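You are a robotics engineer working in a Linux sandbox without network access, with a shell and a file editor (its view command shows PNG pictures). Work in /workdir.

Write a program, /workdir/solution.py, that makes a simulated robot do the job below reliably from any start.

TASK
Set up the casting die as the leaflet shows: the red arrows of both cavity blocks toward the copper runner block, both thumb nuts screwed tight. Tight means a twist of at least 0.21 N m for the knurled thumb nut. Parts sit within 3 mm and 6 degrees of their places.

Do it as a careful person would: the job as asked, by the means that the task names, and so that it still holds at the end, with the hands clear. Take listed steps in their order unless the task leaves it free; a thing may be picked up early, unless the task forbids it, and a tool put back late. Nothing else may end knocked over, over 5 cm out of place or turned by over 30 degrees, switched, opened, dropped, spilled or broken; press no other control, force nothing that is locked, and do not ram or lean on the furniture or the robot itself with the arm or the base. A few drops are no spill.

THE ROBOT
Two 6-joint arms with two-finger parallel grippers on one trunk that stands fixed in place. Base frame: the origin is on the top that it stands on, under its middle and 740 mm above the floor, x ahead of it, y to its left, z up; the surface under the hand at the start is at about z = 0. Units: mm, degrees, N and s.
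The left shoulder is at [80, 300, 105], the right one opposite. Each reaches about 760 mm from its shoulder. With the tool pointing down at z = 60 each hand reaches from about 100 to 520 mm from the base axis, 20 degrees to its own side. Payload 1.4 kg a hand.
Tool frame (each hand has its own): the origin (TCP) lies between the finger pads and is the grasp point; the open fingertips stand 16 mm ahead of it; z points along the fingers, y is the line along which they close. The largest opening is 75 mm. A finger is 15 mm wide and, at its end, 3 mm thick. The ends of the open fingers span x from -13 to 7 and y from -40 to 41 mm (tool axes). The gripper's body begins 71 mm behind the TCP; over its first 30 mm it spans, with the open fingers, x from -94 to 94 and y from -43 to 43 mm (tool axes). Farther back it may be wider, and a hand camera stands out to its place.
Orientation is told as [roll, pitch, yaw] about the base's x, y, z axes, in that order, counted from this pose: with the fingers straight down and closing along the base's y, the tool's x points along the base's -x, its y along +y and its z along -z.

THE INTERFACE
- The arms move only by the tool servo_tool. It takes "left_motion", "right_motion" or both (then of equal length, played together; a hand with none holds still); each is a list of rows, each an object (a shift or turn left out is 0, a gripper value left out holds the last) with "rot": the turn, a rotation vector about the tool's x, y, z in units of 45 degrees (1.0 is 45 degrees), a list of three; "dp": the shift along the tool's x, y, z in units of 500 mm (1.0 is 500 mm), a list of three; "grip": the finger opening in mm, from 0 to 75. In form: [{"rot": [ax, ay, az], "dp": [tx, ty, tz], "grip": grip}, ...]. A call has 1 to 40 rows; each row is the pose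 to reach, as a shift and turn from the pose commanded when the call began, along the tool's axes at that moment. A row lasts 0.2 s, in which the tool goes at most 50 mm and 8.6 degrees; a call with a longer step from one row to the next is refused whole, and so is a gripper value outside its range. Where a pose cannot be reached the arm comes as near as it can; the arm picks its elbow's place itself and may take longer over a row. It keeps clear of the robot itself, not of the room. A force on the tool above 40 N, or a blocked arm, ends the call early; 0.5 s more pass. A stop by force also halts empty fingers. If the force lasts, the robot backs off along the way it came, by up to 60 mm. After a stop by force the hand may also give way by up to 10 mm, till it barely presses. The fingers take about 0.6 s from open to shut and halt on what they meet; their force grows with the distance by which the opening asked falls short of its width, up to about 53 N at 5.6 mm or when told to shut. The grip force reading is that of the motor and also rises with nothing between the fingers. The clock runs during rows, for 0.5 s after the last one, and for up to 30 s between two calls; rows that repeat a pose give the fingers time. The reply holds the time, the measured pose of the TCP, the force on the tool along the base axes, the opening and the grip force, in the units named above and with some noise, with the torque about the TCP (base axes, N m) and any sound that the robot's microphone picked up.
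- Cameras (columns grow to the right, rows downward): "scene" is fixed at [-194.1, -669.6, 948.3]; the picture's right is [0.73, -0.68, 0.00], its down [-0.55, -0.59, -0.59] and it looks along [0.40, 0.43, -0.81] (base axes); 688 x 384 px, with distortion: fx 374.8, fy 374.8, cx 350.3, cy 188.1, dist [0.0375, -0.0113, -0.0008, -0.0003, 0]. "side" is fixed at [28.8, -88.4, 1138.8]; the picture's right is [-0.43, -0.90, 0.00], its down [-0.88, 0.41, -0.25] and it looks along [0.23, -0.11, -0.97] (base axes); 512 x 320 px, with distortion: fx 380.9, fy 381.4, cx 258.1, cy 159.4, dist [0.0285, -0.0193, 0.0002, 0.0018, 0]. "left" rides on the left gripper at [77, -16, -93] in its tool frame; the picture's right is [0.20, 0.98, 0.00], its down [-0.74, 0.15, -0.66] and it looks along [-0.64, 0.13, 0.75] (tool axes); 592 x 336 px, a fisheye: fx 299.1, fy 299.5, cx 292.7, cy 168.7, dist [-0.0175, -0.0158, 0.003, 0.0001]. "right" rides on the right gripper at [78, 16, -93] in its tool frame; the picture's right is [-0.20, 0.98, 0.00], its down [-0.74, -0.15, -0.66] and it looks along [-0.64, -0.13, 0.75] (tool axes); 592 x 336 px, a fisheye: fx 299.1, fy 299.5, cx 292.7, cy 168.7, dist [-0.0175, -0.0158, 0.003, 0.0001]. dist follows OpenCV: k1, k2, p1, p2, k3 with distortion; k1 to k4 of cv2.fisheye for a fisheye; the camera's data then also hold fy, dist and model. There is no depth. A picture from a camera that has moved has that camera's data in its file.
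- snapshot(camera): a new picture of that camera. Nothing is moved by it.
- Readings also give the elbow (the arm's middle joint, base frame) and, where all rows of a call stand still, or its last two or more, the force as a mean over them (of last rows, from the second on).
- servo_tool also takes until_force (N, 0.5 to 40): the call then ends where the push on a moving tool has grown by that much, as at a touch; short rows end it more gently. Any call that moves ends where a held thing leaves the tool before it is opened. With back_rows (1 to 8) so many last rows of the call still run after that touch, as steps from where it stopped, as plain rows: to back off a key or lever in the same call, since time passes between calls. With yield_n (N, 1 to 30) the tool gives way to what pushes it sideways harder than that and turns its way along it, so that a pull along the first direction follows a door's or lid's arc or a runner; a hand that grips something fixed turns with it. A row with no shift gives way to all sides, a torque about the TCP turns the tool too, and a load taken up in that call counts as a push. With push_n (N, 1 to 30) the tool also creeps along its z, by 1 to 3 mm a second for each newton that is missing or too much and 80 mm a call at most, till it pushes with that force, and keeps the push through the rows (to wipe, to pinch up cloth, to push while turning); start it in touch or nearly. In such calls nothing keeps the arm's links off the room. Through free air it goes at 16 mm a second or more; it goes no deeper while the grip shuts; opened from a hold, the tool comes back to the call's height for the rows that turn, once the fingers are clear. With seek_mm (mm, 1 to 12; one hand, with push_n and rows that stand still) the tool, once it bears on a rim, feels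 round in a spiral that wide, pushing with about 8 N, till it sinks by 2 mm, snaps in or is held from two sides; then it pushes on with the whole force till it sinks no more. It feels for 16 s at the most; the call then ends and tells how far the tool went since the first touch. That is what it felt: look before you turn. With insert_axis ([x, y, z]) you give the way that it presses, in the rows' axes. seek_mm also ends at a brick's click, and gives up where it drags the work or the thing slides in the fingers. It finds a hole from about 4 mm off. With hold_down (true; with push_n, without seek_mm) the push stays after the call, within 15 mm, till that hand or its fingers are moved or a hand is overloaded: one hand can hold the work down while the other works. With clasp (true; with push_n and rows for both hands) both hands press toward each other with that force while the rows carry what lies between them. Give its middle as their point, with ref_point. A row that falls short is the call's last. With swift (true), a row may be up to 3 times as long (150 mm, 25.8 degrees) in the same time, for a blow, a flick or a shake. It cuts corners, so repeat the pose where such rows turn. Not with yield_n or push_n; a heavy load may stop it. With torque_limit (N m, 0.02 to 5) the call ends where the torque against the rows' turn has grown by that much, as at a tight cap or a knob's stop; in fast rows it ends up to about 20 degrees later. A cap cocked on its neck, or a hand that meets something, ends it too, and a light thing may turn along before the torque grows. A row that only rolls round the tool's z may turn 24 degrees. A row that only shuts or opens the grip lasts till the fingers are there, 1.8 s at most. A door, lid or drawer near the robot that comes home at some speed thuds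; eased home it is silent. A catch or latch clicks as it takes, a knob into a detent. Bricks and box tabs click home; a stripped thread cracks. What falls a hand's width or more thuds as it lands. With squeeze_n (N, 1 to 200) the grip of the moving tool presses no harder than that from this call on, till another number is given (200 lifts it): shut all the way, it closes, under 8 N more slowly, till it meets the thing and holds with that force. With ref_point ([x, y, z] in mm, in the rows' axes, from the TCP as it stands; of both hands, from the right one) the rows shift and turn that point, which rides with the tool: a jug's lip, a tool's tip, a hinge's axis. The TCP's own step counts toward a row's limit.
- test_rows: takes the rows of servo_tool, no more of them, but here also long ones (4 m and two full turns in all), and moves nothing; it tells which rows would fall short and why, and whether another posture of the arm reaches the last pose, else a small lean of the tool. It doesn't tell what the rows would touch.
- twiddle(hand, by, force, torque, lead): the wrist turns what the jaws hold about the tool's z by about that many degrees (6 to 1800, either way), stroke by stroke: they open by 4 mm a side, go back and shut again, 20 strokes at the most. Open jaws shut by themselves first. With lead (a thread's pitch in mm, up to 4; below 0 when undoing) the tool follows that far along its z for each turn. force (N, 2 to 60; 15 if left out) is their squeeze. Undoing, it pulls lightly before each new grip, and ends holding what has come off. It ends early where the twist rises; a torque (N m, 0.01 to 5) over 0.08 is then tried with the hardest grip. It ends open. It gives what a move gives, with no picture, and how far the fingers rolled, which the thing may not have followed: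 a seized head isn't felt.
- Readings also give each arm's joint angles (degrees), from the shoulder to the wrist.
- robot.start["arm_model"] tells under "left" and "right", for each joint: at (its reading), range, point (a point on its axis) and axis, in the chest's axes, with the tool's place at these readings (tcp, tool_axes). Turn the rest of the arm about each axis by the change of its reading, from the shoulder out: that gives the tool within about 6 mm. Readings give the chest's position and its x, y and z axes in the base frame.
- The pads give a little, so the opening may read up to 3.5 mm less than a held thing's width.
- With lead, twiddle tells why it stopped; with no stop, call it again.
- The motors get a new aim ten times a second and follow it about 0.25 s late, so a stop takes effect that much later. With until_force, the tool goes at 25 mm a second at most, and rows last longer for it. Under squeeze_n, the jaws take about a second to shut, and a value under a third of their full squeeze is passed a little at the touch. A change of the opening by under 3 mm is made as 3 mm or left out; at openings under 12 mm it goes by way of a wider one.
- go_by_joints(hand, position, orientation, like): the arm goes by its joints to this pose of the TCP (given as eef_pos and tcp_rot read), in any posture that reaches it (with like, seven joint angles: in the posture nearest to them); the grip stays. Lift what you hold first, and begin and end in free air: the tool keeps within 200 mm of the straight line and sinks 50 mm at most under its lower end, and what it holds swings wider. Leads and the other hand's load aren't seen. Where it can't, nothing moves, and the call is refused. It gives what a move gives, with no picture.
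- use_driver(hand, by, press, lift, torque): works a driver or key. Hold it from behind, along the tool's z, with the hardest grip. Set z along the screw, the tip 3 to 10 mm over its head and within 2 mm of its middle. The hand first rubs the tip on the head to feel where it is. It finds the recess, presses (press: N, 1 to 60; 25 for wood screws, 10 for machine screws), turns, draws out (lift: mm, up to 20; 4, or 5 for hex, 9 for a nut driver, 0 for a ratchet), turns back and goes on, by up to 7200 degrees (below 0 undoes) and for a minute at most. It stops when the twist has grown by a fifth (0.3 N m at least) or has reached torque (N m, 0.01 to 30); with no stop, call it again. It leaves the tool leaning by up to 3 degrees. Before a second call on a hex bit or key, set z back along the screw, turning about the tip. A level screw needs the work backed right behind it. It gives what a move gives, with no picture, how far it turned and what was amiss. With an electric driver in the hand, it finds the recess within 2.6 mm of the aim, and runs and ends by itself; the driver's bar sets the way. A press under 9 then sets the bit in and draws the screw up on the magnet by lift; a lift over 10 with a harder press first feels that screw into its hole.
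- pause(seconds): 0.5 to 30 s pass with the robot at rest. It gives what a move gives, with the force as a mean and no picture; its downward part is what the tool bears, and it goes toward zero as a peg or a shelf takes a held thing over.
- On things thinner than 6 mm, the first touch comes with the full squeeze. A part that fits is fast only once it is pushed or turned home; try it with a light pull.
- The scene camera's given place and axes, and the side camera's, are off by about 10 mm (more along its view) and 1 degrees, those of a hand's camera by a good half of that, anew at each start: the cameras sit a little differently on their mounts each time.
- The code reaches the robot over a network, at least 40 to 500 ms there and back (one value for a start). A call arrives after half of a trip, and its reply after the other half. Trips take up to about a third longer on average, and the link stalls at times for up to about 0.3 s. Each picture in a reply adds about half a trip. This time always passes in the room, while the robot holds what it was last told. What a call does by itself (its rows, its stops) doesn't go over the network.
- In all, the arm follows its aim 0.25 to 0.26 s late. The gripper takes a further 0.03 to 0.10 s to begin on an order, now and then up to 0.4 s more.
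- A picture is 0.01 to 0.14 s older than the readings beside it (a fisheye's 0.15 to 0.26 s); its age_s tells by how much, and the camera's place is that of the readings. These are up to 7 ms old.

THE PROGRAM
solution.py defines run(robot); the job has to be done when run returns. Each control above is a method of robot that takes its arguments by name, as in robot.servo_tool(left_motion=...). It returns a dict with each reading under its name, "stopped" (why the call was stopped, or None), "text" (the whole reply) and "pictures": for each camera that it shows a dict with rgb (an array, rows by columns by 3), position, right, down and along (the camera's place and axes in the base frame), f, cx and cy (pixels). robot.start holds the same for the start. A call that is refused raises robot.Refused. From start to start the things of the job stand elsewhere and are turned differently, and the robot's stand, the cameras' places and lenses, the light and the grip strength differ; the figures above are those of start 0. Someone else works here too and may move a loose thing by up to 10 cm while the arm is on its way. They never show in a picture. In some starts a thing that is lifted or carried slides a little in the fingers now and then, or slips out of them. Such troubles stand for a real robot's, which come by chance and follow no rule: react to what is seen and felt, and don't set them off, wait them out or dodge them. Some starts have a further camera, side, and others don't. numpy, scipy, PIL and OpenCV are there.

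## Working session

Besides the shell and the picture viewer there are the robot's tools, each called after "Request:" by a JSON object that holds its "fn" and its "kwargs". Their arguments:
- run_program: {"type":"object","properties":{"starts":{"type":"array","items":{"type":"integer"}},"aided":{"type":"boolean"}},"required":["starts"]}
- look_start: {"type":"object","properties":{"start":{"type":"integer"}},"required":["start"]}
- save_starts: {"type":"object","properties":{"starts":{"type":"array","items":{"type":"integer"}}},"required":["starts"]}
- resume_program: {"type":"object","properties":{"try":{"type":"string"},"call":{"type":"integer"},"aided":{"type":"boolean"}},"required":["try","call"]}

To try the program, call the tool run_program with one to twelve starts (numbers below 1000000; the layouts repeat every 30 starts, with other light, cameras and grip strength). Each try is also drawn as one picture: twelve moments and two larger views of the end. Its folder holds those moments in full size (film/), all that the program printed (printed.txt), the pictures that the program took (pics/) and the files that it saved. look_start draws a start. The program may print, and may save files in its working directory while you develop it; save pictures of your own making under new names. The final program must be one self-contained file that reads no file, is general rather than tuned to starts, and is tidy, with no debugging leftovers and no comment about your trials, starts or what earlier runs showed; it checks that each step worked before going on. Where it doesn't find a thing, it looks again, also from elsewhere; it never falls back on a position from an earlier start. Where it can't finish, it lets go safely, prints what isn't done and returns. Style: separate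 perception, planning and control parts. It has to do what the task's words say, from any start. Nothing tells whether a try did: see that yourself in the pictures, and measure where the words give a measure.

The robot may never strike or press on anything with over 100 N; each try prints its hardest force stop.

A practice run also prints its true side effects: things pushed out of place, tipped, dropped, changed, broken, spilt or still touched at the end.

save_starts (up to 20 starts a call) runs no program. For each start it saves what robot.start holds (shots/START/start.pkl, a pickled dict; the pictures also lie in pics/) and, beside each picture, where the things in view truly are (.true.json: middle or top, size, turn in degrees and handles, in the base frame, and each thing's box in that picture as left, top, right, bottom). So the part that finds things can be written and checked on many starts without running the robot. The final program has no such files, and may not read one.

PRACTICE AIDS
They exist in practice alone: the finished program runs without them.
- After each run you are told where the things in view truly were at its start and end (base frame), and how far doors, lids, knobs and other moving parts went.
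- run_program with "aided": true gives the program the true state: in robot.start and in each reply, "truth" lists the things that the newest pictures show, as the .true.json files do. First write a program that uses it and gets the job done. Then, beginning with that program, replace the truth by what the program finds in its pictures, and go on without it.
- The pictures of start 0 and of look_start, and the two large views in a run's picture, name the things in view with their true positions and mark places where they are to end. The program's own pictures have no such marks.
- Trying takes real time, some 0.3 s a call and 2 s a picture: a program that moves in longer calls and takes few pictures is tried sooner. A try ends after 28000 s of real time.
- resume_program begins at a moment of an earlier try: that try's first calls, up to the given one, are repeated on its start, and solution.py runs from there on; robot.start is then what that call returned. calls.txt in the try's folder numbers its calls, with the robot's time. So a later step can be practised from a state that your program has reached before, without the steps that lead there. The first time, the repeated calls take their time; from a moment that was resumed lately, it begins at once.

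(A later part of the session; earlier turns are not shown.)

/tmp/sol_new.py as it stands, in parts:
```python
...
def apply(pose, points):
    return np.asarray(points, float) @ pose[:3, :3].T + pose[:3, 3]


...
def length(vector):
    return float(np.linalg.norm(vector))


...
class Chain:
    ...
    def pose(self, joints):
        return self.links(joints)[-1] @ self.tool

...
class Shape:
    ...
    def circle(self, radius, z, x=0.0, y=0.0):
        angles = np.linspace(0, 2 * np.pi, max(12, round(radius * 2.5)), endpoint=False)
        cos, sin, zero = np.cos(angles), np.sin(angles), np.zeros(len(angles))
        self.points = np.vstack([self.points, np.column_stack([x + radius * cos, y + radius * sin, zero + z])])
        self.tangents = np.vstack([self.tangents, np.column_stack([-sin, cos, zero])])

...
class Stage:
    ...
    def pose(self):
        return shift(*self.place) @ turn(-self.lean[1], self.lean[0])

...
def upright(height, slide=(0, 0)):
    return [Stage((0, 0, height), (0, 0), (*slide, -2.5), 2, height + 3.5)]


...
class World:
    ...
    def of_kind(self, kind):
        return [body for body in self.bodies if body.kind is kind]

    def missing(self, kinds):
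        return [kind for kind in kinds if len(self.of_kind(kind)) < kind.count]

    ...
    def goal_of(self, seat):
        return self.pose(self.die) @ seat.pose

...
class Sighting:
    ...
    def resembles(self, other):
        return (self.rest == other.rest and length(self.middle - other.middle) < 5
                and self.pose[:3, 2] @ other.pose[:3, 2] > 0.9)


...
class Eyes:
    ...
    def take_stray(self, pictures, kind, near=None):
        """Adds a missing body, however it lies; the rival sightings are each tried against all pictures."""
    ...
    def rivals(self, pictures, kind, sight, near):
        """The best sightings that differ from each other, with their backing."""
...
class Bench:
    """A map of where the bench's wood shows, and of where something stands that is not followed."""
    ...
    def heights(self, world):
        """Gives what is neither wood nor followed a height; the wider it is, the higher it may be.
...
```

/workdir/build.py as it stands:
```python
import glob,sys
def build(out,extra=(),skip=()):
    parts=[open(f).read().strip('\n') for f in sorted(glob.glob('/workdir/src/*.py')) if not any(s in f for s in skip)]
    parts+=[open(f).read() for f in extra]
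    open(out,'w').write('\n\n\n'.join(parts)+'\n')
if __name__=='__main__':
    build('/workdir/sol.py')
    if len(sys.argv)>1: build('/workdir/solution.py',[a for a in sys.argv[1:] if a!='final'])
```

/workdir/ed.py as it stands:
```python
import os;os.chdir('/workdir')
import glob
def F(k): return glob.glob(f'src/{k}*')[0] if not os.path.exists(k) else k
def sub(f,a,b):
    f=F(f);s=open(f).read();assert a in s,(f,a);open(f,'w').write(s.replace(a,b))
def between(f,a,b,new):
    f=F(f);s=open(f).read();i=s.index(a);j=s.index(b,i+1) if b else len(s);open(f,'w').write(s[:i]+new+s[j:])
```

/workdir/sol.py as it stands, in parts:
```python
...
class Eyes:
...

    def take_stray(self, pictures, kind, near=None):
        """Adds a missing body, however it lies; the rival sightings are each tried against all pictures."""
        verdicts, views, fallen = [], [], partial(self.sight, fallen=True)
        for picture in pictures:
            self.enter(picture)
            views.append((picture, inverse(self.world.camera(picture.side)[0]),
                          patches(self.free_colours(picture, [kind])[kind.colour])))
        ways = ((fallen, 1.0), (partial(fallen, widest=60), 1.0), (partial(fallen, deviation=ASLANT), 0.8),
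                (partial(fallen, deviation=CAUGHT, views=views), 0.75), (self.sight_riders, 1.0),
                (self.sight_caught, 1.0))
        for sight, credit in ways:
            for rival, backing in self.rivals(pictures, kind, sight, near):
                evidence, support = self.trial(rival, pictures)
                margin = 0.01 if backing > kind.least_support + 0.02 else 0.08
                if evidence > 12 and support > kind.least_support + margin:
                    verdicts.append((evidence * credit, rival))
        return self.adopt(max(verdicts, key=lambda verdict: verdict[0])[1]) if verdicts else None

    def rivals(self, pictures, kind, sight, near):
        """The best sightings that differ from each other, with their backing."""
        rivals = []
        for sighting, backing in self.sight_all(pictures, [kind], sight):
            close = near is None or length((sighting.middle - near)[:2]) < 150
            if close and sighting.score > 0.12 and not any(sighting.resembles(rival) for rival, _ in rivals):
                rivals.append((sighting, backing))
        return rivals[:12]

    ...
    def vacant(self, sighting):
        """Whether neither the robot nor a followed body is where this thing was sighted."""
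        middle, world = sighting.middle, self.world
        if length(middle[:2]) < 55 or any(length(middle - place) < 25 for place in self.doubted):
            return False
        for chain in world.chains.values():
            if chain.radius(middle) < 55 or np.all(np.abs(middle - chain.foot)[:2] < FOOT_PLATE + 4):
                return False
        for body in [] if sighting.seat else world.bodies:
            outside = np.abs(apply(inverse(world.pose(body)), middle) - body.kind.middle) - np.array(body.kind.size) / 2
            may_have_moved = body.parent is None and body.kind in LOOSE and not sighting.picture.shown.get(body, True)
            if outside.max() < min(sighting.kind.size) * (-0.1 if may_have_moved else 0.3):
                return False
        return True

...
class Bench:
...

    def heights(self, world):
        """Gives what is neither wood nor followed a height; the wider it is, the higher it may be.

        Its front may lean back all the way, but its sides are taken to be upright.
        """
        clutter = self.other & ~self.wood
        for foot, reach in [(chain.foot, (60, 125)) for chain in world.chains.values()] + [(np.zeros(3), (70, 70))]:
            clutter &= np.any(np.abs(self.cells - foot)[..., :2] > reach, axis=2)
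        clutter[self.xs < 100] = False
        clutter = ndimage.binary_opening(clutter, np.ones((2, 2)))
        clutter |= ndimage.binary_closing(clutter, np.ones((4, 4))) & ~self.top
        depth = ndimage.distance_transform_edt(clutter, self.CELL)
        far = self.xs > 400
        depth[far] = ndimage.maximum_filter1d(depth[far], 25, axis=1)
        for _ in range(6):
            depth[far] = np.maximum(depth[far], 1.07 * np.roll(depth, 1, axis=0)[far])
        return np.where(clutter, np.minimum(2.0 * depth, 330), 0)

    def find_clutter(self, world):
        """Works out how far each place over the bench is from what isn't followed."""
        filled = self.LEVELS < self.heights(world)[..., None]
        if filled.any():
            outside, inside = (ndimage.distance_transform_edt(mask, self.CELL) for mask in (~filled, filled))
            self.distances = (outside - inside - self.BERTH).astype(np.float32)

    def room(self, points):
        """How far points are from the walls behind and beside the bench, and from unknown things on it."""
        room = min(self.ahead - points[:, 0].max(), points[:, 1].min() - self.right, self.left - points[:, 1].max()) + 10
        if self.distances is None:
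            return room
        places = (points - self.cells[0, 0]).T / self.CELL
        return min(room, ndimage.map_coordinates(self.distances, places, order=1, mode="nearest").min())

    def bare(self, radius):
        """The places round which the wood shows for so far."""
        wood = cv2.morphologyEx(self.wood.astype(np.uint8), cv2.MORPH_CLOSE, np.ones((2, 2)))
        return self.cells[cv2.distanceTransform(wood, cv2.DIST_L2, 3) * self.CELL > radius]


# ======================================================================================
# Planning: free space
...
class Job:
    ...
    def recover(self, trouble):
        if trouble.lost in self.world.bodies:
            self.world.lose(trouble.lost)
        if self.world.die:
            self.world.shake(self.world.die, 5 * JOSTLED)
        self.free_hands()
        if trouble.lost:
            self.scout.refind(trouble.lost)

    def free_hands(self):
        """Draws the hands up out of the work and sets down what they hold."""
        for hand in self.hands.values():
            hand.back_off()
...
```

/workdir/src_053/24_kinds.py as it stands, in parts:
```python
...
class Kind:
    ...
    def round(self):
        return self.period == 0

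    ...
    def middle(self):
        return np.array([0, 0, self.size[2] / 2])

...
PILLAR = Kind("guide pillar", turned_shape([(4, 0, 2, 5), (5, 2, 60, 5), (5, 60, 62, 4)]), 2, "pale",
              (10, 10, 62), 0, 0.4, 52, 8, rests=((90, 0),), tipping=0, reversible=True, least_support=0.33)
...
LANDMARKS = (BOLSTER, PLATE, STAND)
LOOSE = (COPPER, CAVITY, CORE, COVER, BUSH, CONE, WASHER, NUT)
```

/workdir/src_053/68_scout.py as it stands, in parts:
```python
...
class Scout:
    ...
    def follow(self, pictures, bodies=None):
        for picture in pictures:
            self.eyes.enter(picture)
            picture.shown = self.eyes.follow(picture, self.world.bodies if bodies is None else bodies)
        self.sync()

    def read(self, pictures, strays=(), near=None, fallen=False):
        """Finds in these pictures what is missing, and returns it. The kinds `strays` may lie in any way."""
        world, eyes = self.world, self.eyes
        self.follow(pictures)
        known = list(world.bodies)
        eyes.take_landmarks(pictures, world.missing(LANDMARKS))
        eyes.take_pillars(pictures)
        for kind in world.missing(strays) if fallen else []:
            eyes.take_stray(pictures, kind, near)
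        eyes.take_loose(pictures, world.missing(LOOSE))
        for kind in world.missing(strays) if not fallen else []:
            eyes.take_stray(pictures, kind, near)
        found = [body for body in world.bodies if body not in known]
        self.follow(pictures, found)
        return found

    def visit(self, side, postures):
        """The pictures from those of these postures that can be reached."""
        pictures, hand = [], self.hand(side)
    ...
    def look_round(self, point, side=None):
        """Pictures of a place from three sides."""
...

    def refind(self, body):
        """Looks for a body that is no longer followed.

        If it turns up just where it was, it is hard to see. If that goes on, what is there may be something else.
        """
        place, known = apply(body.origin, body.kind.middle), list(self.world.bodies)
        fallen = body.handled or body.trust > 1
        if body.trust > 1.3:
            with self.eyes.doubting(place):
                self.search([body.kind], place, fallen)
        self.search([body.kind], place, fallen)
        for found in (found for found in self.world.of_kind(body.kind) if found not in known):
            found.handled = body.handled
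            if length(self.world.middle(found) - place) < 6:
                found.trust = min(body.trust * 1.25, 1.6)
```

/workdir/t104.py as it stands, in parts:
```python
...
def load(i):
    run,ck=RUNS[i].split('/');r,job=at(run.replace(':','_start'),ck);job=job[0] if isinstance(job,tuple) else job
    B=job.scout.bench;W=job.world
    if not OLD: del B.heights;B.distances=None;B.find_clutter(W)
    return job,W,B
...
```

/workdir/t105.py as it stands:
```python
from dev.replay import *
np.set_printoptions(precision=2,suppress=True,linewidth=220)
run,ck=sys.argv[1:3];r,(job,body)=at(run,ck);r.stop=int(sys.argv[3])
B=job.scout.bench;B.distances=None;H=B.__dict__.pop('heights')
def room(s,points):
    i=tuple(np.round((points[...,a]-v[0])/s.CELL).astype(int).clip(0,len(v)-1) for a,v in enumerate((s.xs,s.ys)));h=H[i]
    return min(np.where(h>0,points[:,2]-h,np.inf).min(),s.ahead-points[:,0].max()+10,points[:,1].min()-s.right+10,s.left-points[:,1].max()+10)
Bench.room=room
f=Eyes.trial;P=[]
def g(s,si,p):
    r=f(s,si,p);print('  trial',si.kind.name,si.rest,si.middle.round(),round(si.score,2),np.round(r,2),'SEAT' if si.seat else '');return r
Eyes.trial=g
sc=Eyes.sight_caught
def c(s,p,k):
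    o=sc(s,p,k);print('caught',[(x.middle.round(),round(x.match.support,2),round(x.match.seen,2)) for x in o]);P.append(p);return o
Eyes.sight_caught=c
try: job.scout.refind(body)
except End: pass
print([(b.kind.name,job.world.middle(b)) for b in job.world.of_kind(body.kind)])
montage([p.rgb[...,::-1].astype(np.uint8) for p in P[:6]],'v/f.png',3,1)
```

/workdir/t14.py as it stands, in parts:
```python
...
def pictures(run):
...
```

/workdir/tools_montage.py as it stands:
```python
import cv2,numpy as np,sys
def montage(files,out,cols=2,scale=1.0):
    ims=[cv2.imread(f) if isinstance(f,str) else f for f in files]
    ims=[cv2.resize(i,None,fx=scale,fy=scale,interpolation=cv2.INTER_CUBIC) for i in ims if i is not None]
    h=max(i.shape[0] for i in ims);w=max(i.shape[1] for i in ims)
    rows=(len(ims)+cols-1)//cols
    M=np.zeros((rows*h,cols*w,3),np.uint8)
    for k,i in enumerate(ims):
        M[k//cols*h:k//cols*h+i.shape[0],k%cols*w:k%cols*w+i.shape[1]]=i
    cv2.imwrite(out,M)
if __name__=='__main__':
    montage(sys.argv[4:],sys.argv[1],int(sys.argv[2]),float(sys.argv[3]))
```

View /workdir/v/f.png

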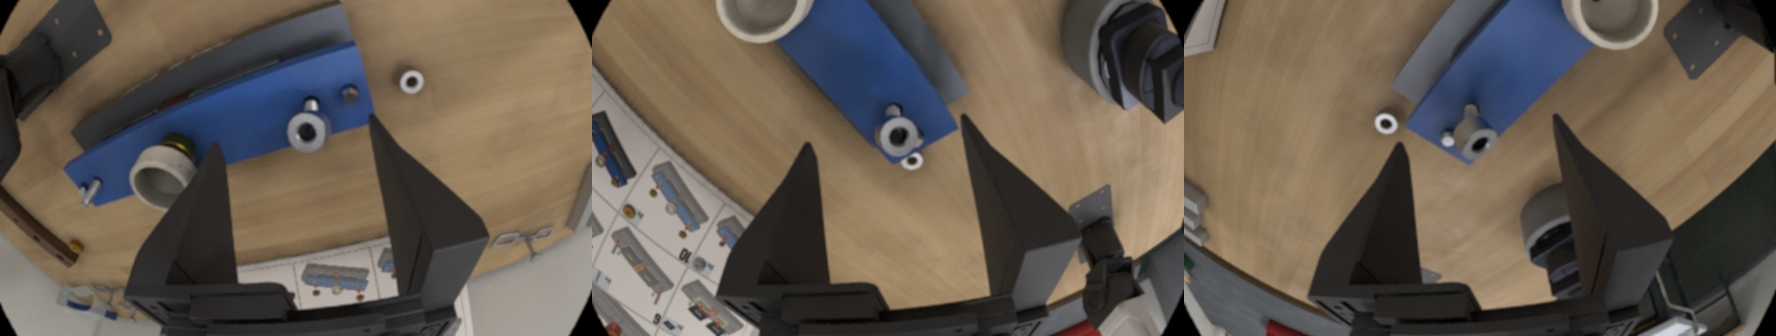

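```bash
cd /workdir; export OMP_NUM_THREADS=1; cat runs/053_start246/printed.txt | tail -24; awk '/DROP guide/{f=1} f' runs/053_start246/trace.txt | head -50 | cut -c1-190; ls runs/053_start246 | grep "ck_[rt]" | tr '\n' ' '; cat /tmp/n.out; cat t94.py
```

```text
DROP copper runner block lane
Trouble: the copper runner block slipped out of the hand
  at 133
DROP slot core hover
Trouble: the slot core slipped out of the hand
  at 1323
DROP guide pillar lane
Trouble: the guide pillar slipped out of the hand
  at 1755
Trouble: the guide pillar isn't where it was
  at 1781
Trouble: the guide pillar isn't where it was
  at 1820
Trouble: the guide pillar isn't where it was
  at 1829
Trouble: no way is found to take the guide pillar to its place
  at 1835
Trouble: the right arm was stopped: stopped in row 21 (right hand): the arm was blocked (hand on something outside); the commanded pose is now the measured one
Stopped: the right arm was stopped: stopped in row 21 (right hand): the arm was blocked (hand on something outside); the commanded pose is now the measured one
Not done: guide pillar not in place, guide pillar not in place, clamp plate not in place, sprue bush not in place, pouring cone not in place, thick washer not in place, thick washer not in place, thumb nut not in place, thumb nut not in place, thumb nut not tight, thumb nut not tight
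cpu 175 calls 1855
1753 DROP guide pillar lane [291.0 -81.7 79.7]
1755 TROUBLE the guide pillar slipped out of the hand
  1762 READ 3 True [('guide pillar', '[326.4 -46.4 22.2]', 96)]
1779 TAKE guide pillar right pitch 135 tilt 96  cost 15.7 4.8 seat [326.3 -77.2 25.5]
  1781 look 5 / 6 0.17/0.73 MISS  gap 30.3 w 0.0
1781 TROUBLE the guide pillar isn't where it was
  1787 READ 3 True []
  1794 READ 3 True []
  1809 READ 7 True [('guide pillar', '[703.2 -246.5 17.1]', 70)]
  1816 READ 3 True [('guide pillar', '[663.9 -241.1 40.4]', 64)]
1818 TAKE guide pillar right pitch 22 tilt 64  cost 16.0 4.0 seat [688.1 -254.9 26.7]
  1820 look 1 / 2 0.19/1.00 MISS  gap 29.8 w 0.0
1820 TROUBLE the guide pillar isn't where it was
  1826 READ 3 True [('guide pillar', '[676.0 -238.5 30.6]', 116)]
1826 TAKE guide pillar right pitch 158 tilt 116  cost 15.2 4.0 seat [651.7 -252.0 44.3]
  1829 look 0 / 1 0.21/1.00 MISS  gap 30.4 w 0.0
1829 TROUBLE the guide pillar isn't where it was
  1835 READ 3 True [('guide pillar', '[665.8 -245.9 36.0]', 68)]
1835 TROUBLE no way is found to take the guide pillar to its place
  1841 READ 3 True [('guide pillar', '[669.0 -232.2 35.7]', 112)]
1841 TAKE guide pillar right pitch 158 tilt 112  cost 15.4 4.0 seat [649.1 -253.0 47.2]
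  1843 look 0 / 1 0.31/1.00 MISS  gap 30.4 w 0.0
  1845 look 0 / 1 0.33/1.00 MISS  gap 30.3 w 0.0
  1847 look 1 / 1 0.34/0.81   gap 30.1 w 0.0
  1849 look 0 / 1 0.31/0.83 MISS  gap 30.1 w 0.0
  1851 look 1 / 1 0.39/0.78   gap 30.1 w 0.0
  1852 STOPPED stopped in row 21 (right hand): the arm was blocked (hand on something outside); the commanded pose is now the measured one
ck_r1324.pkl ck_r134.pkl ck_r1756.pkl ck_r1781.pkl ck_r1820.pkl ck_r1829.pkl ck_r1835.pkl ck_r372.pkl ck_r533.pkl ck_t1323.pkl ck_t133.pkl ck_t1755.pkl ck_t1781.pkl ck_t1820.pkl ck_t1829.pkl ck_t1835.pkl 2 40s x525 y-145 w420 sum171 cop:lp20c11R cav:lp0c12R cor:rp0c11<22> pla:rp0c10<20> nut:lp0c13R
import sys,glob,cv2,os
from tools_montage import montage
run,a,b=sys.argv[1],int(sys.argv[2]),int(sys.argv[3]);cols=int(sys.argv[4]) if len(sys.argv)>4 else 6;sc=float(sys.argv[5]) if len(sys.argv)>5 else .55
fs=sorted((int(os.path.basename(f).split('_')[0]),f) for f in glob.glob(f'runs/{run}/pics/*.png'))
ims=[]
for n,f in fs:
    if a<=n<=b:
        im=cv2.resize(cv2.imread(f),None,fx=sc,fy=sc,interpolation=cv2.INTER_AREA if sc<1 else cv2.INTER_CUBIC);cv2.putText(im,os.path.basename(f)[:-4],(3,15),0,.55,(0,255,0),2);ims.append(im[...,::-1])
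print(len(ims));montage([i[...,::-1] for i in ims],'v/f.png',cols,1)
```

```bash
cd /workdir; export OMP_NUM_THREADS=1; python3 t105.py 053_start246 r1756 1763; cp v/f.png v/g.png;  python3 t105.py 053_start246 r1781 1795 | tail -30; cat /tmp/n.out; ps aux | grep t104 | head -2
```

```text
  trial guide pillar (90, 0) [ 316. -107.    5.] 0.23 [0. 0.] 
  trial guide pillar (90, 0) [309.   3.  53.] 0.19 [23.22  0.38] 
  trial guide pillar (90, 0) [323. -46.  27.] 0.18 [18.2   0.35] 
  trial guide pillar (90, 0) [264.  -3.  53.] 0.17 [19.63  0.36] 
  trial guide pillar (90, 0) [274. -80.  27.] 0.13 [0. 0.] 
  trial guide pillar (90, 0) [ 316. -107.    5.] 0.23 [0. 0.] 
  trial guide pillar (90, 0) [309.   3.  53.] 0.19 [22.34  0.37] 
  trial guide pillar (90, 0) [323. -46.  27.] 0.18 [18.3   0.35] 
  trial guide pillar (90, 0) [264.  -2.  53.] 0.17 [19.55  0.36] 
  trial guide pillar (90, 0) [257. -42.  53.] 0.16 [-1.89  0.22] 
  trial guide pillar (90, 0) [274. -80.  27.] 0.13 [0. 0.] 
  trial guide pillar (90, 0) [ 316. -107.    5.] 0.25 [0. 0.] 
  trial guide pillar (90, 0) [323. -46.  27.] 0.2 [15.44  0.46] 
  trial guide pillar (90, 0) [309.   3.  53.] 0.19 [17.71  0.34] 
  trial guide pillar (90, 0) [264.  -2.  53.] 0.17 [23.17  0.39] 
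  trial guide pillar (90, 0) [259.  -4.  61.] 0.15 [8.56 0.29] 
caught [(array([289., -72.,  37.]), np.float64(0.28), 0.71), (array([289., -72.,  49.]), np.float64(0.5), 0.82)]
caught [(array([276., 168.,  37.]), np.float64(0.63), 0.32), (array([276., 168.,  49.]), np.float64(0.64), 0.28), (array([289., -72.,  49.]), np.float64(0.53), 0.84)]
caught [(array([276., 168.,  37.]), np.float64(0.48), 0.35), (array([276., 168.,  49.]), np.float64(0.42), 0.42), (array([289., -72.,  49.]), np.float64(0.63), 0.85)]
  trial guide pillar (0, 0) [289. -72.  49.] 0.54 [0. 0.] SEAT
  trial guide pillar (0, 0) [289. -72.  37.] 0.2 [0. 0.] SEAT
[('guide pillar', array([ 293.2 , -397.41,   34.86])), ('guide pillar', array([326.44, -46.35,  22.18]))]
  trial guide pillar (90, 0) [314.   0.  53.] 0.19 [18.98  0.32] 
  trial guide pillar (90, 0) [311.   6.  53.] 0.19 [19.67  0.33] 
  trial guide pillar (90, 0) [314.   0.  53.] 0.19 [19.06  0.32] 
  trial guide pillar (90, 0) [310.  21.  53.] 0.16 [12.06  0.3 ] 
  trial guide pillar (90, 0) [314.   0.  53.] 0.21 [19.72  0.33] 
caught [(array([276., 168.,  37.]), np.float64(0.44), 0.46)]
caught [(array([276., 168.,  37.]), np.float64(0.33), 0.47), (array([276., 168.,  49.]), np.float64(0.35), 0.67)]
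caught []
  trial guide pillar (90, 0) [449. 229.  17.] 0.16 [0. 0.] 
  trial guide pillar (90, 0) [449. 229.  17.] 0.16 [0. 0.] 
  trial guide pillar (90, 0) [449. 229.  17.] 0.16 [0. 0.] 
  trial guide pillar (0, 0) [479. 217.  43.] 0.18 [-9.15  0.15] 
  trial guide pillar (0, 0) [470. 226.  43.] 0.16 [0. 0.] 
caught [(array([276., 168.,  49.]), np.float64(0.16), 0.77)]
caught []
caught [(array([276., 168.,  37.]), np.float64(0.36), 0.47)]
[('guide pillar', array([ 293.14, -397.49,   34.84]))]
2 40s x525 y-145 w420 sum171 cop:lp20c11R cav:lp0c12R cor:rp0c11<22> pla:rp0c10<20> nut:lp0c13R
agent    20368  0.0  0.0   4320  2664 ?        S    08:28   0:00 grep t104
```

View /workdir/v/g.png

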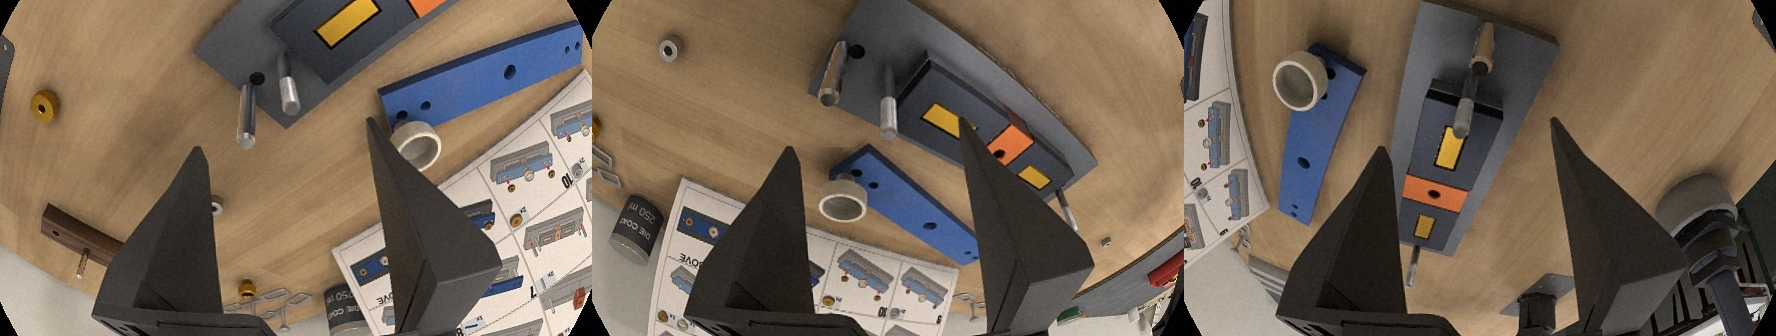

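View /workdir/v/f.png

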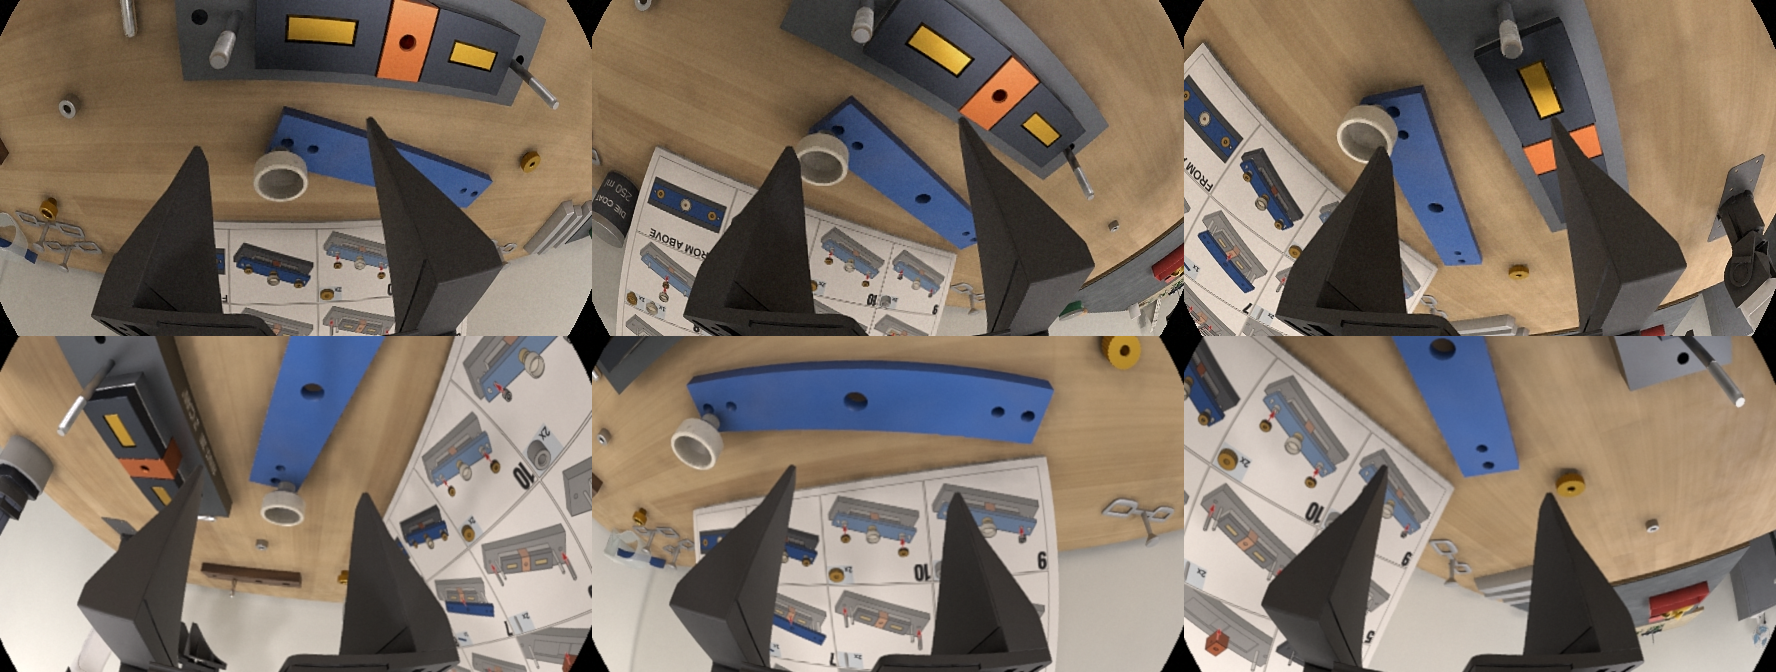

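```bash
cd /workdir; export OMP_NUM_THREADS=1; cat /tmp/n.out; pkill -f t104.py; cat > t106.py <<'E'
from t104 import *
for i in range(30):
    job,W,B=load(i);o=[]
    for b in W.bodies:
        r=ndimage.map_coordinates(B.distances,(apply(W.pose(b),b.kind.shape.probes)-B.cells[0,0]).T/10,order=1,mode='nearest').min()
        if r<22: o.append(f'{b.kind.name} {W.middle(b).round()} {r:.0f}')
    print(i,W.missing(LOOSE+LANDMARKS+(PILLAR,)) and 'MISSING' or '',o)
E
python3 t106.py; cat src/24_kinds.py | sed -n '45,83p'
```

```text
2 40s x525 y-145 w420 sum171 cop:lp20c11R cav:lp0c12R cor:rp0c11<22> pla:rp0c10<20> nut:lp0c13R
3 39s x529 y-185 w420 sum173 cor:rp0c17 cor:lp30c18R pla:rp0c10<20> bus:rp0c14R bus:rp30c9R
4 39s x515 y-135 w420 sum141 cav:rp20c13 cor:rp10c14 con:rp0c5R
0  []
1  []
2  ['clamp plate [ 465. -113.    6.] 18']
3  ['clamp plate [ 472. -212.    6.] 18']
4  []
5  []
6  []
7  ['clamp plate [406. 250.   6.] 12']
8  ['clamp plate [447. 300.   6.] 16']
9  ['copper runner block [523. 404.  19.] 12', 'slot core [491. 270.  10.] 7']
10  ['slot core [ 379. -304.   10.] 17']
11  ['cavity block [502. 313.  10.] 19']
12  []
13  ['clamp plate [454. 156.   6.] 20']
14  ['clamp plate [ 404. -235.    6.] -24']
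15  []
16  []
17  ['clamp plate [ 417. -169.    6.] 18', 'cover block [ 502. -427.    6.] 12']
18  []
19  ['clamp plate [441.  33.   6.] 19']
20  []
21  []
22  ['clamp plate [430. 147.   6.] -24']
23  []
24  ['clamp plate [445. -48.   6.] 9']
25  ['copper runner block [430. 437.  19.] 9']
26  []
27  ['clamp plate [388.  37.   6.] 16']
28  []
29  ['clamp plate [398. 190.   6.] 17']

    def resting(self, rest, x, y, yaw, floor=0.0):
        """Its pose when it lies in one of its rests (tilts about y and x), its middle over x, y."""
        return self.on_floor(flat(x, y, yaw) @ turn(y=rest[0]) @ turn(x=rest[1]) @ shift(*-self.middle), floor)

    def lookalikes(self, rest, pose):
        """The poses in a rest that have the outline of this one."""
        if self.round or self.reversible or rest[0] == 180 or not any(rest):
            return [pose]
        upward = np.round(self.resting(rest, 0, 0, 0)[2, :3])
        return [pose, pose @ shift(*self.middle) @ turn(*180 * upward) @ shift(*-self.middle)]


BLOCK_RESTS = ((0, 0), (0, 90), (90, 0), (180, 0))

BOLSTER = Kind("bolster", bolster_shape(), 1, "grey", (270, 90, 22), 180)
STAND = Kind("pin stand", stand_shape(), 1, "brown", (220, 52, 22), 180)
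PLATE = Kind("clamp plate", plate_shape(), 1, "blue", (264, 52, 12), 180, 5.0, 7.5, 4.5,
             rests=BLOCK_RESTS[:1], reversible=True)
COPPER = Kind("copper runner block", copper_shape(), 1, "copper", (28, 50, 38), 180, 5.0, 29, 9, (0, 90), BLOCK_RESTS)
CAVITY = Kind("cavity block", cavity_shape(), 2, "pale", (69.8, 49.4, 20), 360, 5.2, 14.5, 5, (0, 180),
              BLOCK_RESTS + ((0, -90), (-90, 0)))
CORE = Kind("slot core", core_shape(), 2, "brass", (37.4, 15.4, 19), 180, 0.9, 14, 4, (0, 90), BLOCK_RESTS[:3],
            least_support=0.36)
COVER = Kind("cover block", cover_shape(), 2, "dark", (69.1, 49.8, 12), 180, 2.6, 7.5, 4,
             rests=BLOCK_RESTS[:3], reversible=True)
PILLAR = Kind("guide pillar", turned_shape([(4, 0, 2, 5), (5, 2, 60, 5), (5, 60, 62, 4)]), 2, "pale",
              (10, 10, 62), 0, 0.4, 52, 8, rests=((90, 0),), tipping=0, reversible=True, least_support=0.33)
BUSH = Kind("sprue bush", turned_shape([(7, 0, 11.5, 7), (13.7, 11.5, 24, 13.7)], 9.7), 1, "brass",
            (27.4, 27.4, 24), 0, 0.5, 18.5, 3.5, rests=((0, 0), (90, 0), (60, 0), (180, 0)), usual=3, tipping=9)
CONE = Kind("pouring cone", turned_shape([(8.3, 0, 12, 8.3), (20.7, 20.7, 36, 20.7)], 17.2), 1, "pale",
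            (41.4, 41.4, 36), 0, 0.5, 29, 7, rests=((0, 0), (90, 0), (59, 0), (180, 0)), usual=3, tipping=7)
WASHER = Kind("thick washer", turned_shape([(9.9, 0, 11.7, 9.9)], 4.5, 4.5), 2, "pale",
              (19.8, 19.8, 11.7), 0, 0.2, 7.5, 4, rests=((0, 0), (90, 0)), reversible=True, least_support=0.37)
NUT = Kind("thumb nut", turned_shape([(7.5, 0, 5, 7.5), (14.7, 5, 14, 14.7)], 4.4, 4.4), 2, "brass",
           (29, 29, 14), 0, 0.5, 9, 5.5, rests=((0, 0), (90, 0), (180, 0)))

LANDMARKS = (BOLSTER, PLATE, STAND)
LOOSE = (COPPER, CAVITY, CORE, COVER, BUSH, CONE, WASHER, NUT)
```

```bash
cd /workdir; export OMP_NUM_THREADS=1; cat > t107.py <<'E'
from t104 import *
ims=[]
for i in map(int,sys.argv[1:]):
    job,W,B=load(i);H=B.heights(W)
    im=np.zeros(B.wood.shape+(3,),np.uint8);im[B.wood]=(60,110,150);im[B.other&~B.wood]=(90,90,90);m=H>0;im[m]=np.stack([H[m]*.75,H[m]*.75,np.full(m.sum(),255)],1)
    im=cv2.resize(im[::-1,::-1],None,fx=6,fy=6,interpolation=cv2.INTER_NEAREST)
    def px(p): return int((B.ys[-1]-p[1])/10*6+3),int((B.xs[-1]-p[0])/10*6+3)
    for b in W.bodies:
        for p in apply(W.pose(b),b.kind.shape.probes): cv2.circle(im,px(p),1,(0,255,255),-1)
    im=im[60:480,230:1090].copy();cv2.putText(im,str(i),(5,20),0,.7,(0,255,0),2);ims.append(im)
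montage(ims,'v/f.png',2,1)
E
python3 t107.py 14 22 9 24
```

```text
(no output)
```

View /workdir/v/f.png

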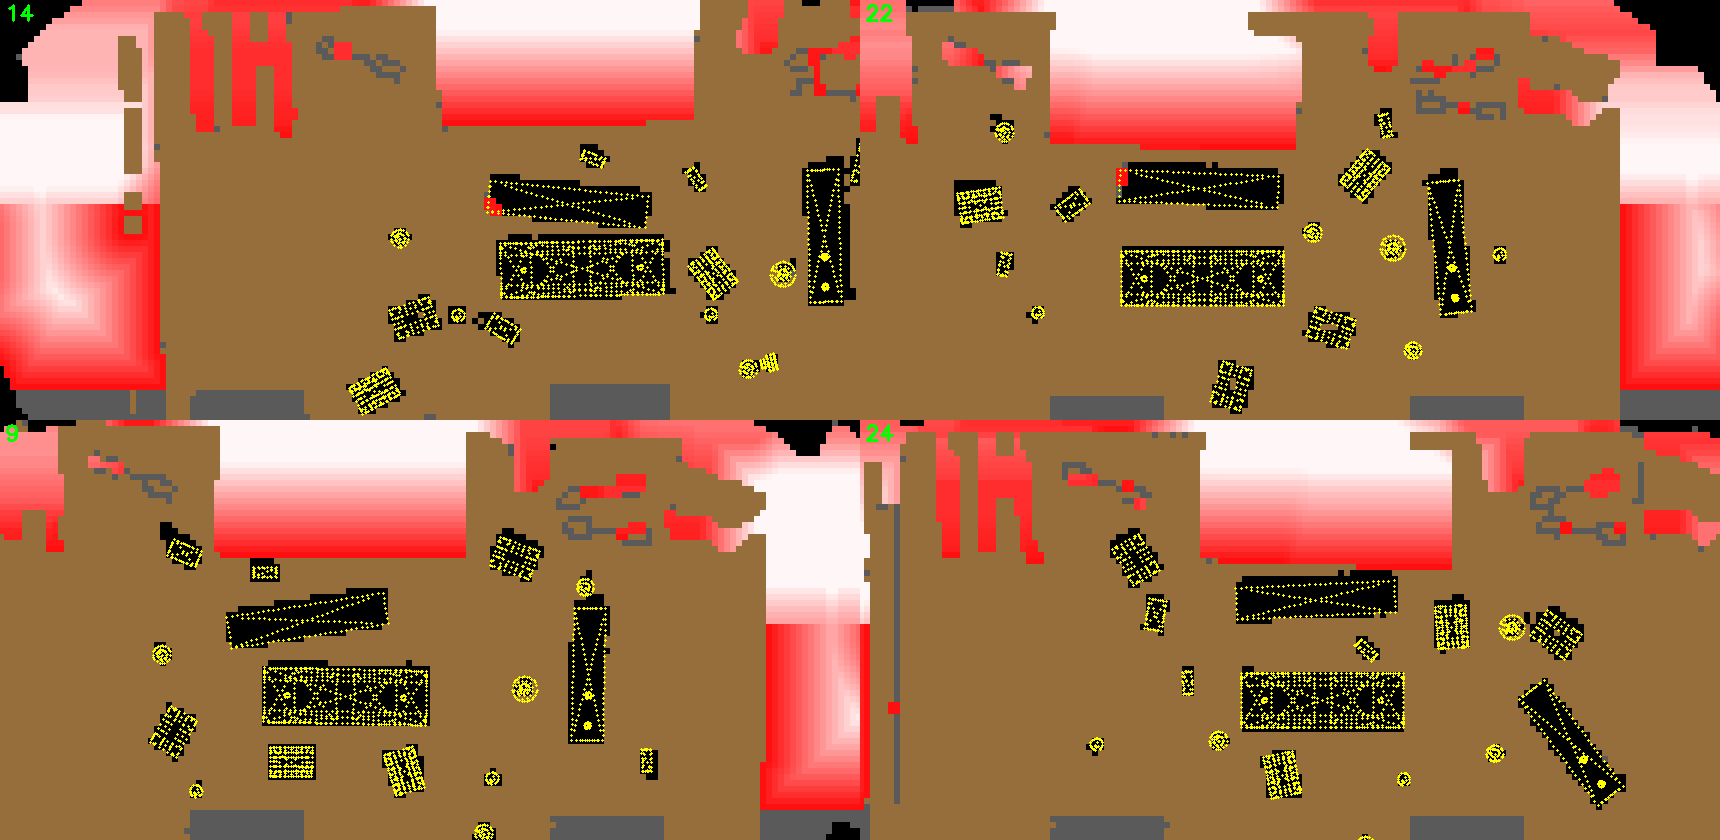

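```bash
cd /workdir; export OMP_NUM_THREADS=1; python3 - <<'E'
from ed import *
between('39','    def heights','    def bare','''    def heights(self, world):
        """Gives what is neither wood nor followed a height; the wider it is, the higher it may be.

        Its front may lean back all the way, but its sides are taken to be upright.
        """
        clutter = self.other & ~self.wood
        for foot, reach in [(chain.foot, (60, 125)) for chain in world.chains.values()] + [(np.zeros(3), (70, 70))]:
            clutter &= np.any(np.abs(self.cells - foot)[..., :2] > reach, axis=2)
        clutter[self.xs < 100] = False
        clutter = ndimage.binary_opening(clutter, np.ones((2, 2)))
        clutter |= ndimage.binary_closing(clutter, np.ones((4, 4))) & ~self.top
        depth = ndimage.distance_transform_edt(clutter, self.CELL)
        far = self.xs > 400
        depth[far] = ndimage.maximum_filter1d(depth[far], 25, axis=1)
        for _ in range(6):
            depth[far] = np.maximum(depth[far], 1.07 * np.roll(depth, 1, axis=0)[far])
        return np.where(clutter, np.minimum(2.0 * depth, 330), 0)

    def find_clutter(self, world):
        """Works out how far each place over the bench is from what isn't followed."""
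        for body in world.bodies:
            outline = KDTree(apply(world.pose(body), body.kind.shape.probes)[:, :2])
            self.other &= outline.query(self.cells[..., :2], distance_upper_bound=14)[0] == np.inf
        filled = self.LEVELS < self.heights(world)[..., None]
        if filled.any():
            outside, inside = (ndimage.distance_transform_edt(mask, self.CELL) for mask in (~filled, filled))
            self.distances = np.float32(outside - inside)

    def room(self, points):
        """How far points are from the walls behind and beside the bench, and from unknown things on it."""
        x, y, _ = points.T
        room = min(self.ahead - x.max(), y.min() - self.right, self.left - y.max()) + 10
        if self.distances is None:
            return room
        places = (points - self.cells[0, 0]).T / self.CELL
        return min(room, ndimage.map_coordinates(self.distances, places, order=1, mode="nearest").min() - self.BERTH)

    def taken(self, point):
        """Whether a point lies in a wall or in one of the unknown things."""
        return self.room(point[None]) < -self.BERTH

''')
sub('38','''    def take_stray(self, pictures, kind, near=None):
        """Adds a missing body, however it lies; the rival sightings are each tried against all pictures."""''',
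'''    def take_stray(self, pictures, kind, possible):
        """Adds a missing body at a `possible` place, however it lies; rival sightings are tried against all pictures."""''')
sub('38','self.rivals(pictures, kind, sight, near):','self.rivals(pictures, kind, sight, possible):')
sub('38','def rivals(self, pictures, kind, sight, near):','def rivals(self, pictures, kind, sight, possible):')
sub('38','''            close = near is None or length((sighting.middle - near)[:2]) < 150
            if close and sighting.score > 0.12 and not any(sighting.resembles(rival) for rival, _ in rivals):
''','''            fresh = not any(sighting.resembles(rival) for rival, _ in rivals)
            if fresh and sighting.score > 0.12 and possible(sighting.middle):
''')
sub('38','for body in [] if sighting.seat else world.bodies:','for body in world.of_kind(sighting.kind) if sighting.seat else world.bodies:')
sub('68','''        world, eyes = self.world, self.eyes
        self.follow(pictures)
''','''        def possible(place):
            return (near is None or length((place - near)[:2]) < 150) and not (fallen and self.bench.taken(place))

        world, eyes = self.world, self.eyes
        self.follow(pictures)
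''')
s=open('src/68_scout.py').read().replace('eyes.take_stray(pictures, kind, near)','eyes.take_stray(pictures, kind, possible)');open('src/68_scout.py','w').write(s)
sub('68','''        self.follow(pictures, found)
        return found
''','''        self.follow(pictures, found)
        if found and not fallen:
            self.bench.find_clutter(world)
        return found
''')
sub('68','''    def refind(self, body):''','''    def look_into(self, seat):
        """A part that is missing may have dropped into its seat."""
        if self.world.missing([seat.kind]):
            place = self.world.goal_of(seat)[:3, 3]
            self.read(self.look_round(place), [seat.kind], place, fallen=True)

    def refind(self, body):''')
sub('70','''        if trouble.lost:
            self.scout.refind(trouble.lost)
''','''        if trouble.lost:
            self.scout.refind(trouble.lost)
        else:
            for seat in self.world.free_seats:
                self.scout.look_into(seat)
''')
E
python3 build.py; python3 lint.py | grep -v foreign; awk 'length>120{print FILENAME": "FNR}' src/*.py
python3 - <<'E'
s=open('/workdir/t105.py').read()
s=s.replace("B.distances=None;H=B.__dict__.pop('heights')","B.distances=None;H=B.__dict__.pop('heights');B.find_clutter(job.world);_room=Bench.room;Bench.taken=lambda s,p:_room(s,p[None])<-s.BERTH")
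open('/workdir/t105.py','w').write(s)
E
(python3 t104.py $(seq 5 16) > /tmp/n1.out 2>&1 &); python3 t105.py 053_start246 r1781 1810 | grep -v caught | tail -22;  python3 t105.py 053_start250 r4608 4680 | grep -v caught | tail -12
```

```text
undefined set()
unused {'run'}
attrs never read set()
long 1 lines 3261
src/38_eyes.py: 265
  trial guide pillar (90, 0) [246. 172.  27.] 0.13 [12.58  0.4 ] 
  trial guide pillar (90, 0) [438. 102.  17.] 0.12 [0. 0.] 
  trial guide pillar (90, 0) [292. 252.   5.] 0.38 [0. 0.] 
  trial guide pillar (90, 0) [ 276. -128.    5.] 0.33 [0. 0.] 
  trial guide pillar (90, 0) [316. 144.  27.] 0.21 [2.47 0.29] 
  trial guide pillar (90, 0) [447. 232.  17.] 0.2 [0. 0.] 
  trial guide pillar (90, 0) [235. 142.  27.] 0.19 [3.43 0.27] 
  trial guide pillar (90, 0) [302. 112.  53.] 0.16 [4.23 0.31] 
  trial guide pillar (90, 0) [246. 172.  27.] 0.13 [12.43  0.39] 
  trial guide pillar (90, 0) [438. 102.  17.] 0.13 [0. 0.] 
  trial guide pillar (90, 0) [300. 288. -14.] 0.4 [0. 0.] 
  trial guide pillar (90, 0) [249. 152.  42.] 0.26 [8.48 0.35] 
  trial guide pillar (90, 0) [449. 251.   6.] 0.25 [0. 0.] 
  trial guide pillar (90, 0) [445. 118.  20.] 0.15 [0. 0.] 
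  trial guide pillar (90, 0) [259. 164.  29.] 0.14 [11.21  0.39] 
  trial guide pillar (0, 0) [425.  14.  43.] 0.25 [0. 0.] 
  trial guide pillar (0, 0) [462. 162.  43.] 0.21 [-3.67  0.19] 
  trial guide pillar (0, 0) [404.  14.  43.] 0.19 [0. 0.] 
  trial guide pillar (0, 0) [465. 175.  43.] 0.18 [0. 0.] 
  trial guide pillar (0, 0) [289. -72.  49.] 0.24 [2.51 0.26] SEAT
  trial guide pillar (0, 0) [289. -72.  37.] 0.16 [1.27 0.25] SEAT
[('guide pillar', array([ 293.12, -397.47,   34.76])), ('guide pillar', array([ 278.86, -130.36,    5.  ]))]
  trial thick washer (90, 0) [508. 143.  10.] 0.19 [0.31 0.27] 
  trial thick washer (0, 0) [102. -61.   6.] 0.18 [0.9 0.3] 
  trial thick washer (90, 0) [544. 257.  10.] 0.15 [5.81 0.32] 
  trial thick washer (0, 0) [510. 135.   6.] 0.15 [5.96 0.36] 
  trial thick washer (0, 0) [550. 260.   6.] 0.13 [3.61 0.3 ] 
  trial thick washer (90, 0) [584. 186.  10.] 0.13 [-4.97  0.21] 
  trial thick washer (90, 0) [521. 539.  10.] 0.26 [0. 0.] 
  trial thick washer (0, 0) [102. -61.   6.] 0.23 [4.49 0.4 ] 
  trial thick washer (90, 0) [101. -58.  10.] 0.17 [-0.13  0.27] 
  trial thick washer (90, 0) [521. 541.  12.] 0.24 [0. 0.] 
  trial thick washer (0, 0) [182. -66.  90.] 0.35 [9.95 0.38] SEAT
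  trial thick washer (0, 0) [ 180. -260.   66.] 0.2 [1.32 0.31] SEATTraceback (most recent call last):
  File "/workdir/t105.py", line 17, in <module>
    try: job.scout.refind(body)
         ~~~~~~~~~~~~~~~~^^^^^^
  File "sol", line 3078, in refind
  File "sol", line 3050, in search
  File "sol", line 3021, in visit
  File "sol", line 2564, in fly
  File "sol", line 2369, in realign
  File "sol", line 2359, in jump
  File "sol", line 2308, in call
  File "/workdir/dev/replay.py", line 20, in g
    n,k,o=s.log[s.i];s.i+=1;assert n==name,(s.i,n,name)
                                   ^^^^^^^
AssertionError: (4668, 'snapshot', 'go_by_joints')
```

```bash
cd /workdir; export OMP_NUM_THREADS=1; python3 - <<'E'
from ed import *
sub('38','Adds a missing body at a `possible` place, however it lies; rival sightings are tried against all pictures.','Adds a missing body at a `possible` place, however it lies; each rival sighting is tried in all pictures.')
E
python3 build.py; timeout 570 python3 t104.py $(seq 17 29) > /tmp/n2.out 2>&1; cat /tmp/n1.out /tmp/n2.out
```

```text
5 43s x491 y-235 w420 sum135 cop:lp0c10R
6 52s x528 y50 w410 sum168 cav:lp10c14R cor:lp20c18<24> con:rp10c7R nut:rp0c14
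7 46s x479 y215 w420 sum152 cop:lp30c14R cov:rp37c14 was:lp42c14
8 55s x505 y225 w420 sum154 cav:rp20c16R pla:lp0c8<17> bus:lp7c7R nut:rp0c12R
9 69s x517 y145 w420 sum208 cop:lp30c27R<17> cor:rp20c13 cor:lp20c22R bus:rp10c13R
10 57s x415 y-165 w420 sum157 cop:lp0c10R cor:rp20c12<19> cor:lp30c14 nut:rp37c14R
11 51s x505 y30 w410 sum134 
12 57s x515 y45 w420 sum190 cav:lp30c15R cor:lp30c21R cor:rp42c23R
13 56s x525 y140 w410 sum133 
14 43s x537 y-235 w420 sum161 cov:rp37c20RA bus:rp0c14R bus:rp38c9R
15 38s x508 y-155 w420 sum152 cov:rp20c19R
17 43s x515 y-155 w420 sum145 cor:lp10c16R
18 50s x375 y640 w270 sum213 cor:lp20c17R cov:lp0c13R cov:rp30c29R bus:rp20c8R was:rp37c13 nut:lp20c14R
19 51s x505 y30 w410 sum169 cav:rp0c26R cav:rp20c16 pla:lp20c11<23>
20 59s x375 y-625 w320 sum150 nut:lp37c15R
21 45s x506 y40 w410 sum141 cor:rp0c13 nut:lp0c13
22 54s x499 y190 w410 sum171 cor:rp30c18R nut:lp30c16R
23 59s x445 y50 w410 sum191 cor:lp30c23R cov:rp10c14 was:rp37c31R
24 42s x502 y-65 w420 sum132 pla:rp20c12<21>
25 50s x375 y-600 w370 sum140 con:lp0c5R
26 39s x505 y-40 w410 sum136 cav:lp20c16
27 54s x450 y90 w410 sum164 cav:rp0c14R pla:lp10c9<23> nut:lp0c6<17> nut:rp30c16R<20>
```

```bash
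cd /workdir; export OMP_NUM_THREADS=1; (OLD=1 python3 t104.py 9 12 6 > /tmp/o1.out 2>&1 &); python3 t104.py 28 29; OLD=1 python3 t104.py 18 19; tail -1 /tmp/n1.out; cat /tmp/o1.out
```

```text
28 60s x376 y-620 w310 sum175 cor:lp0c13 cor:rp10c16R nut:rp0c13R
29 47s x465 y135 w420 sum150 cav:lp0c21 cor:lp0c10<19> con:lp0c5R pla:lp0c7<25>
18 47s x375 y640 w270 sum213 cor:lp20c17R cov:lp0c13R cov:rp30c29R bus:rp20c8R was:rp37c13 nut:lp20c14R
19 52s x505 y30 w410 sum169 cav:rp0c26R cav:rp20c16 pla:lp20c11<23>
16 55s x519 y-255 w420 sum176 cor:lp10c16R cor:rp20c19R cov:rp30c15 was:lp0c15R
9 61s x517 y145 w420 sum157 cop:lp20c9<17> cor:lp0c11<12> cor:rp20c13 bus:rp10c13R
12 55s x515 y45 w420 sum186 cav:lp30c15R cor:lp30c21R cor:rp37c21R<-1>
6 47s x528 y50 w410 sum165 cav:lp10c14R cor:lp0c15<10> con:rp10c7R nut:rp0c14
```

```bash
cd /workdir; export OMP_NUM_THREADS=1; sed -i 's/^RUNS=/Bench.BERTH=float(os.environ.get("BERTH",getattr(Bench,"BERTH",0)))\nRUNS=/' t104.py; (BERTH=21 python3 t104.py 9 12 6 23 27 2 11 > /tmp/o1.out 2>&1 &); BERTH=21 python3 t104.py 10 17 24 25 7 8 29 3; sleep 20; cat /tmp/o1.out
```

```text
10 61s x415 y-165 w420 sum159 cop:lp0c10R cor:lp30c14 cor:rp20c14<23> nut:rp37c14R
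17 40s x515 y-155 w420 sum146 cor:lp10c16R
24 45s x502 y-65 w420 sum137 pla:rp10c17<20>
25 50s x375 y-600 w370 sum150 cop:lp20c12R con:lp0c6R
7 47s x479 y215 w420 sum153 cop:lp30c14R cov:rp37c14 was:lp42c14
8 55s x505 y225 w420 sum156 cav:rp20c16R pla:lp0c10<21> bus:lp7c7R nut:rp0c12R
29 51s x465 y135 w420 sum152 cav:lp0c21 cor:lp0c11<19> con:lp0c5R pla:lp0c8<25>
3 43s x529 y-185 w420 sum181 cor:rp0c17 cor:lp30c18R pla:rp20c17<20> bus:rp0c14R bus:rp30c9R
9 70s x517 y145 w420 sum217 cop:lp30c33R<16> cor:rp20c13 cor:lp30c25R bus:rp10c13R
12 56s x515 y45 w420 sum192 cav:lp30c15R cor:lp30c21R cor:rp42c25R
6 53s x528 y50 w410 sum168 cav:lp10c14R cor:lp20c18<24> con:rp10c7R nut:rp0c14
23 59s x445 y50 w410 sum192 cor:lp30c23R cov:rp10c14 was:rp37c31R
27 53s x450 y90 w410 sum166 cav:rp0c14R nut:lp0c6<17> nut:rp30c16R<24>
2 44s x525 y-145 w420 sum176 cop:lp20c11R cav:lp0c12R pla:rp0c13<23> nut:lp0c13R
11 54s x505 y30 w410 sum134 
```

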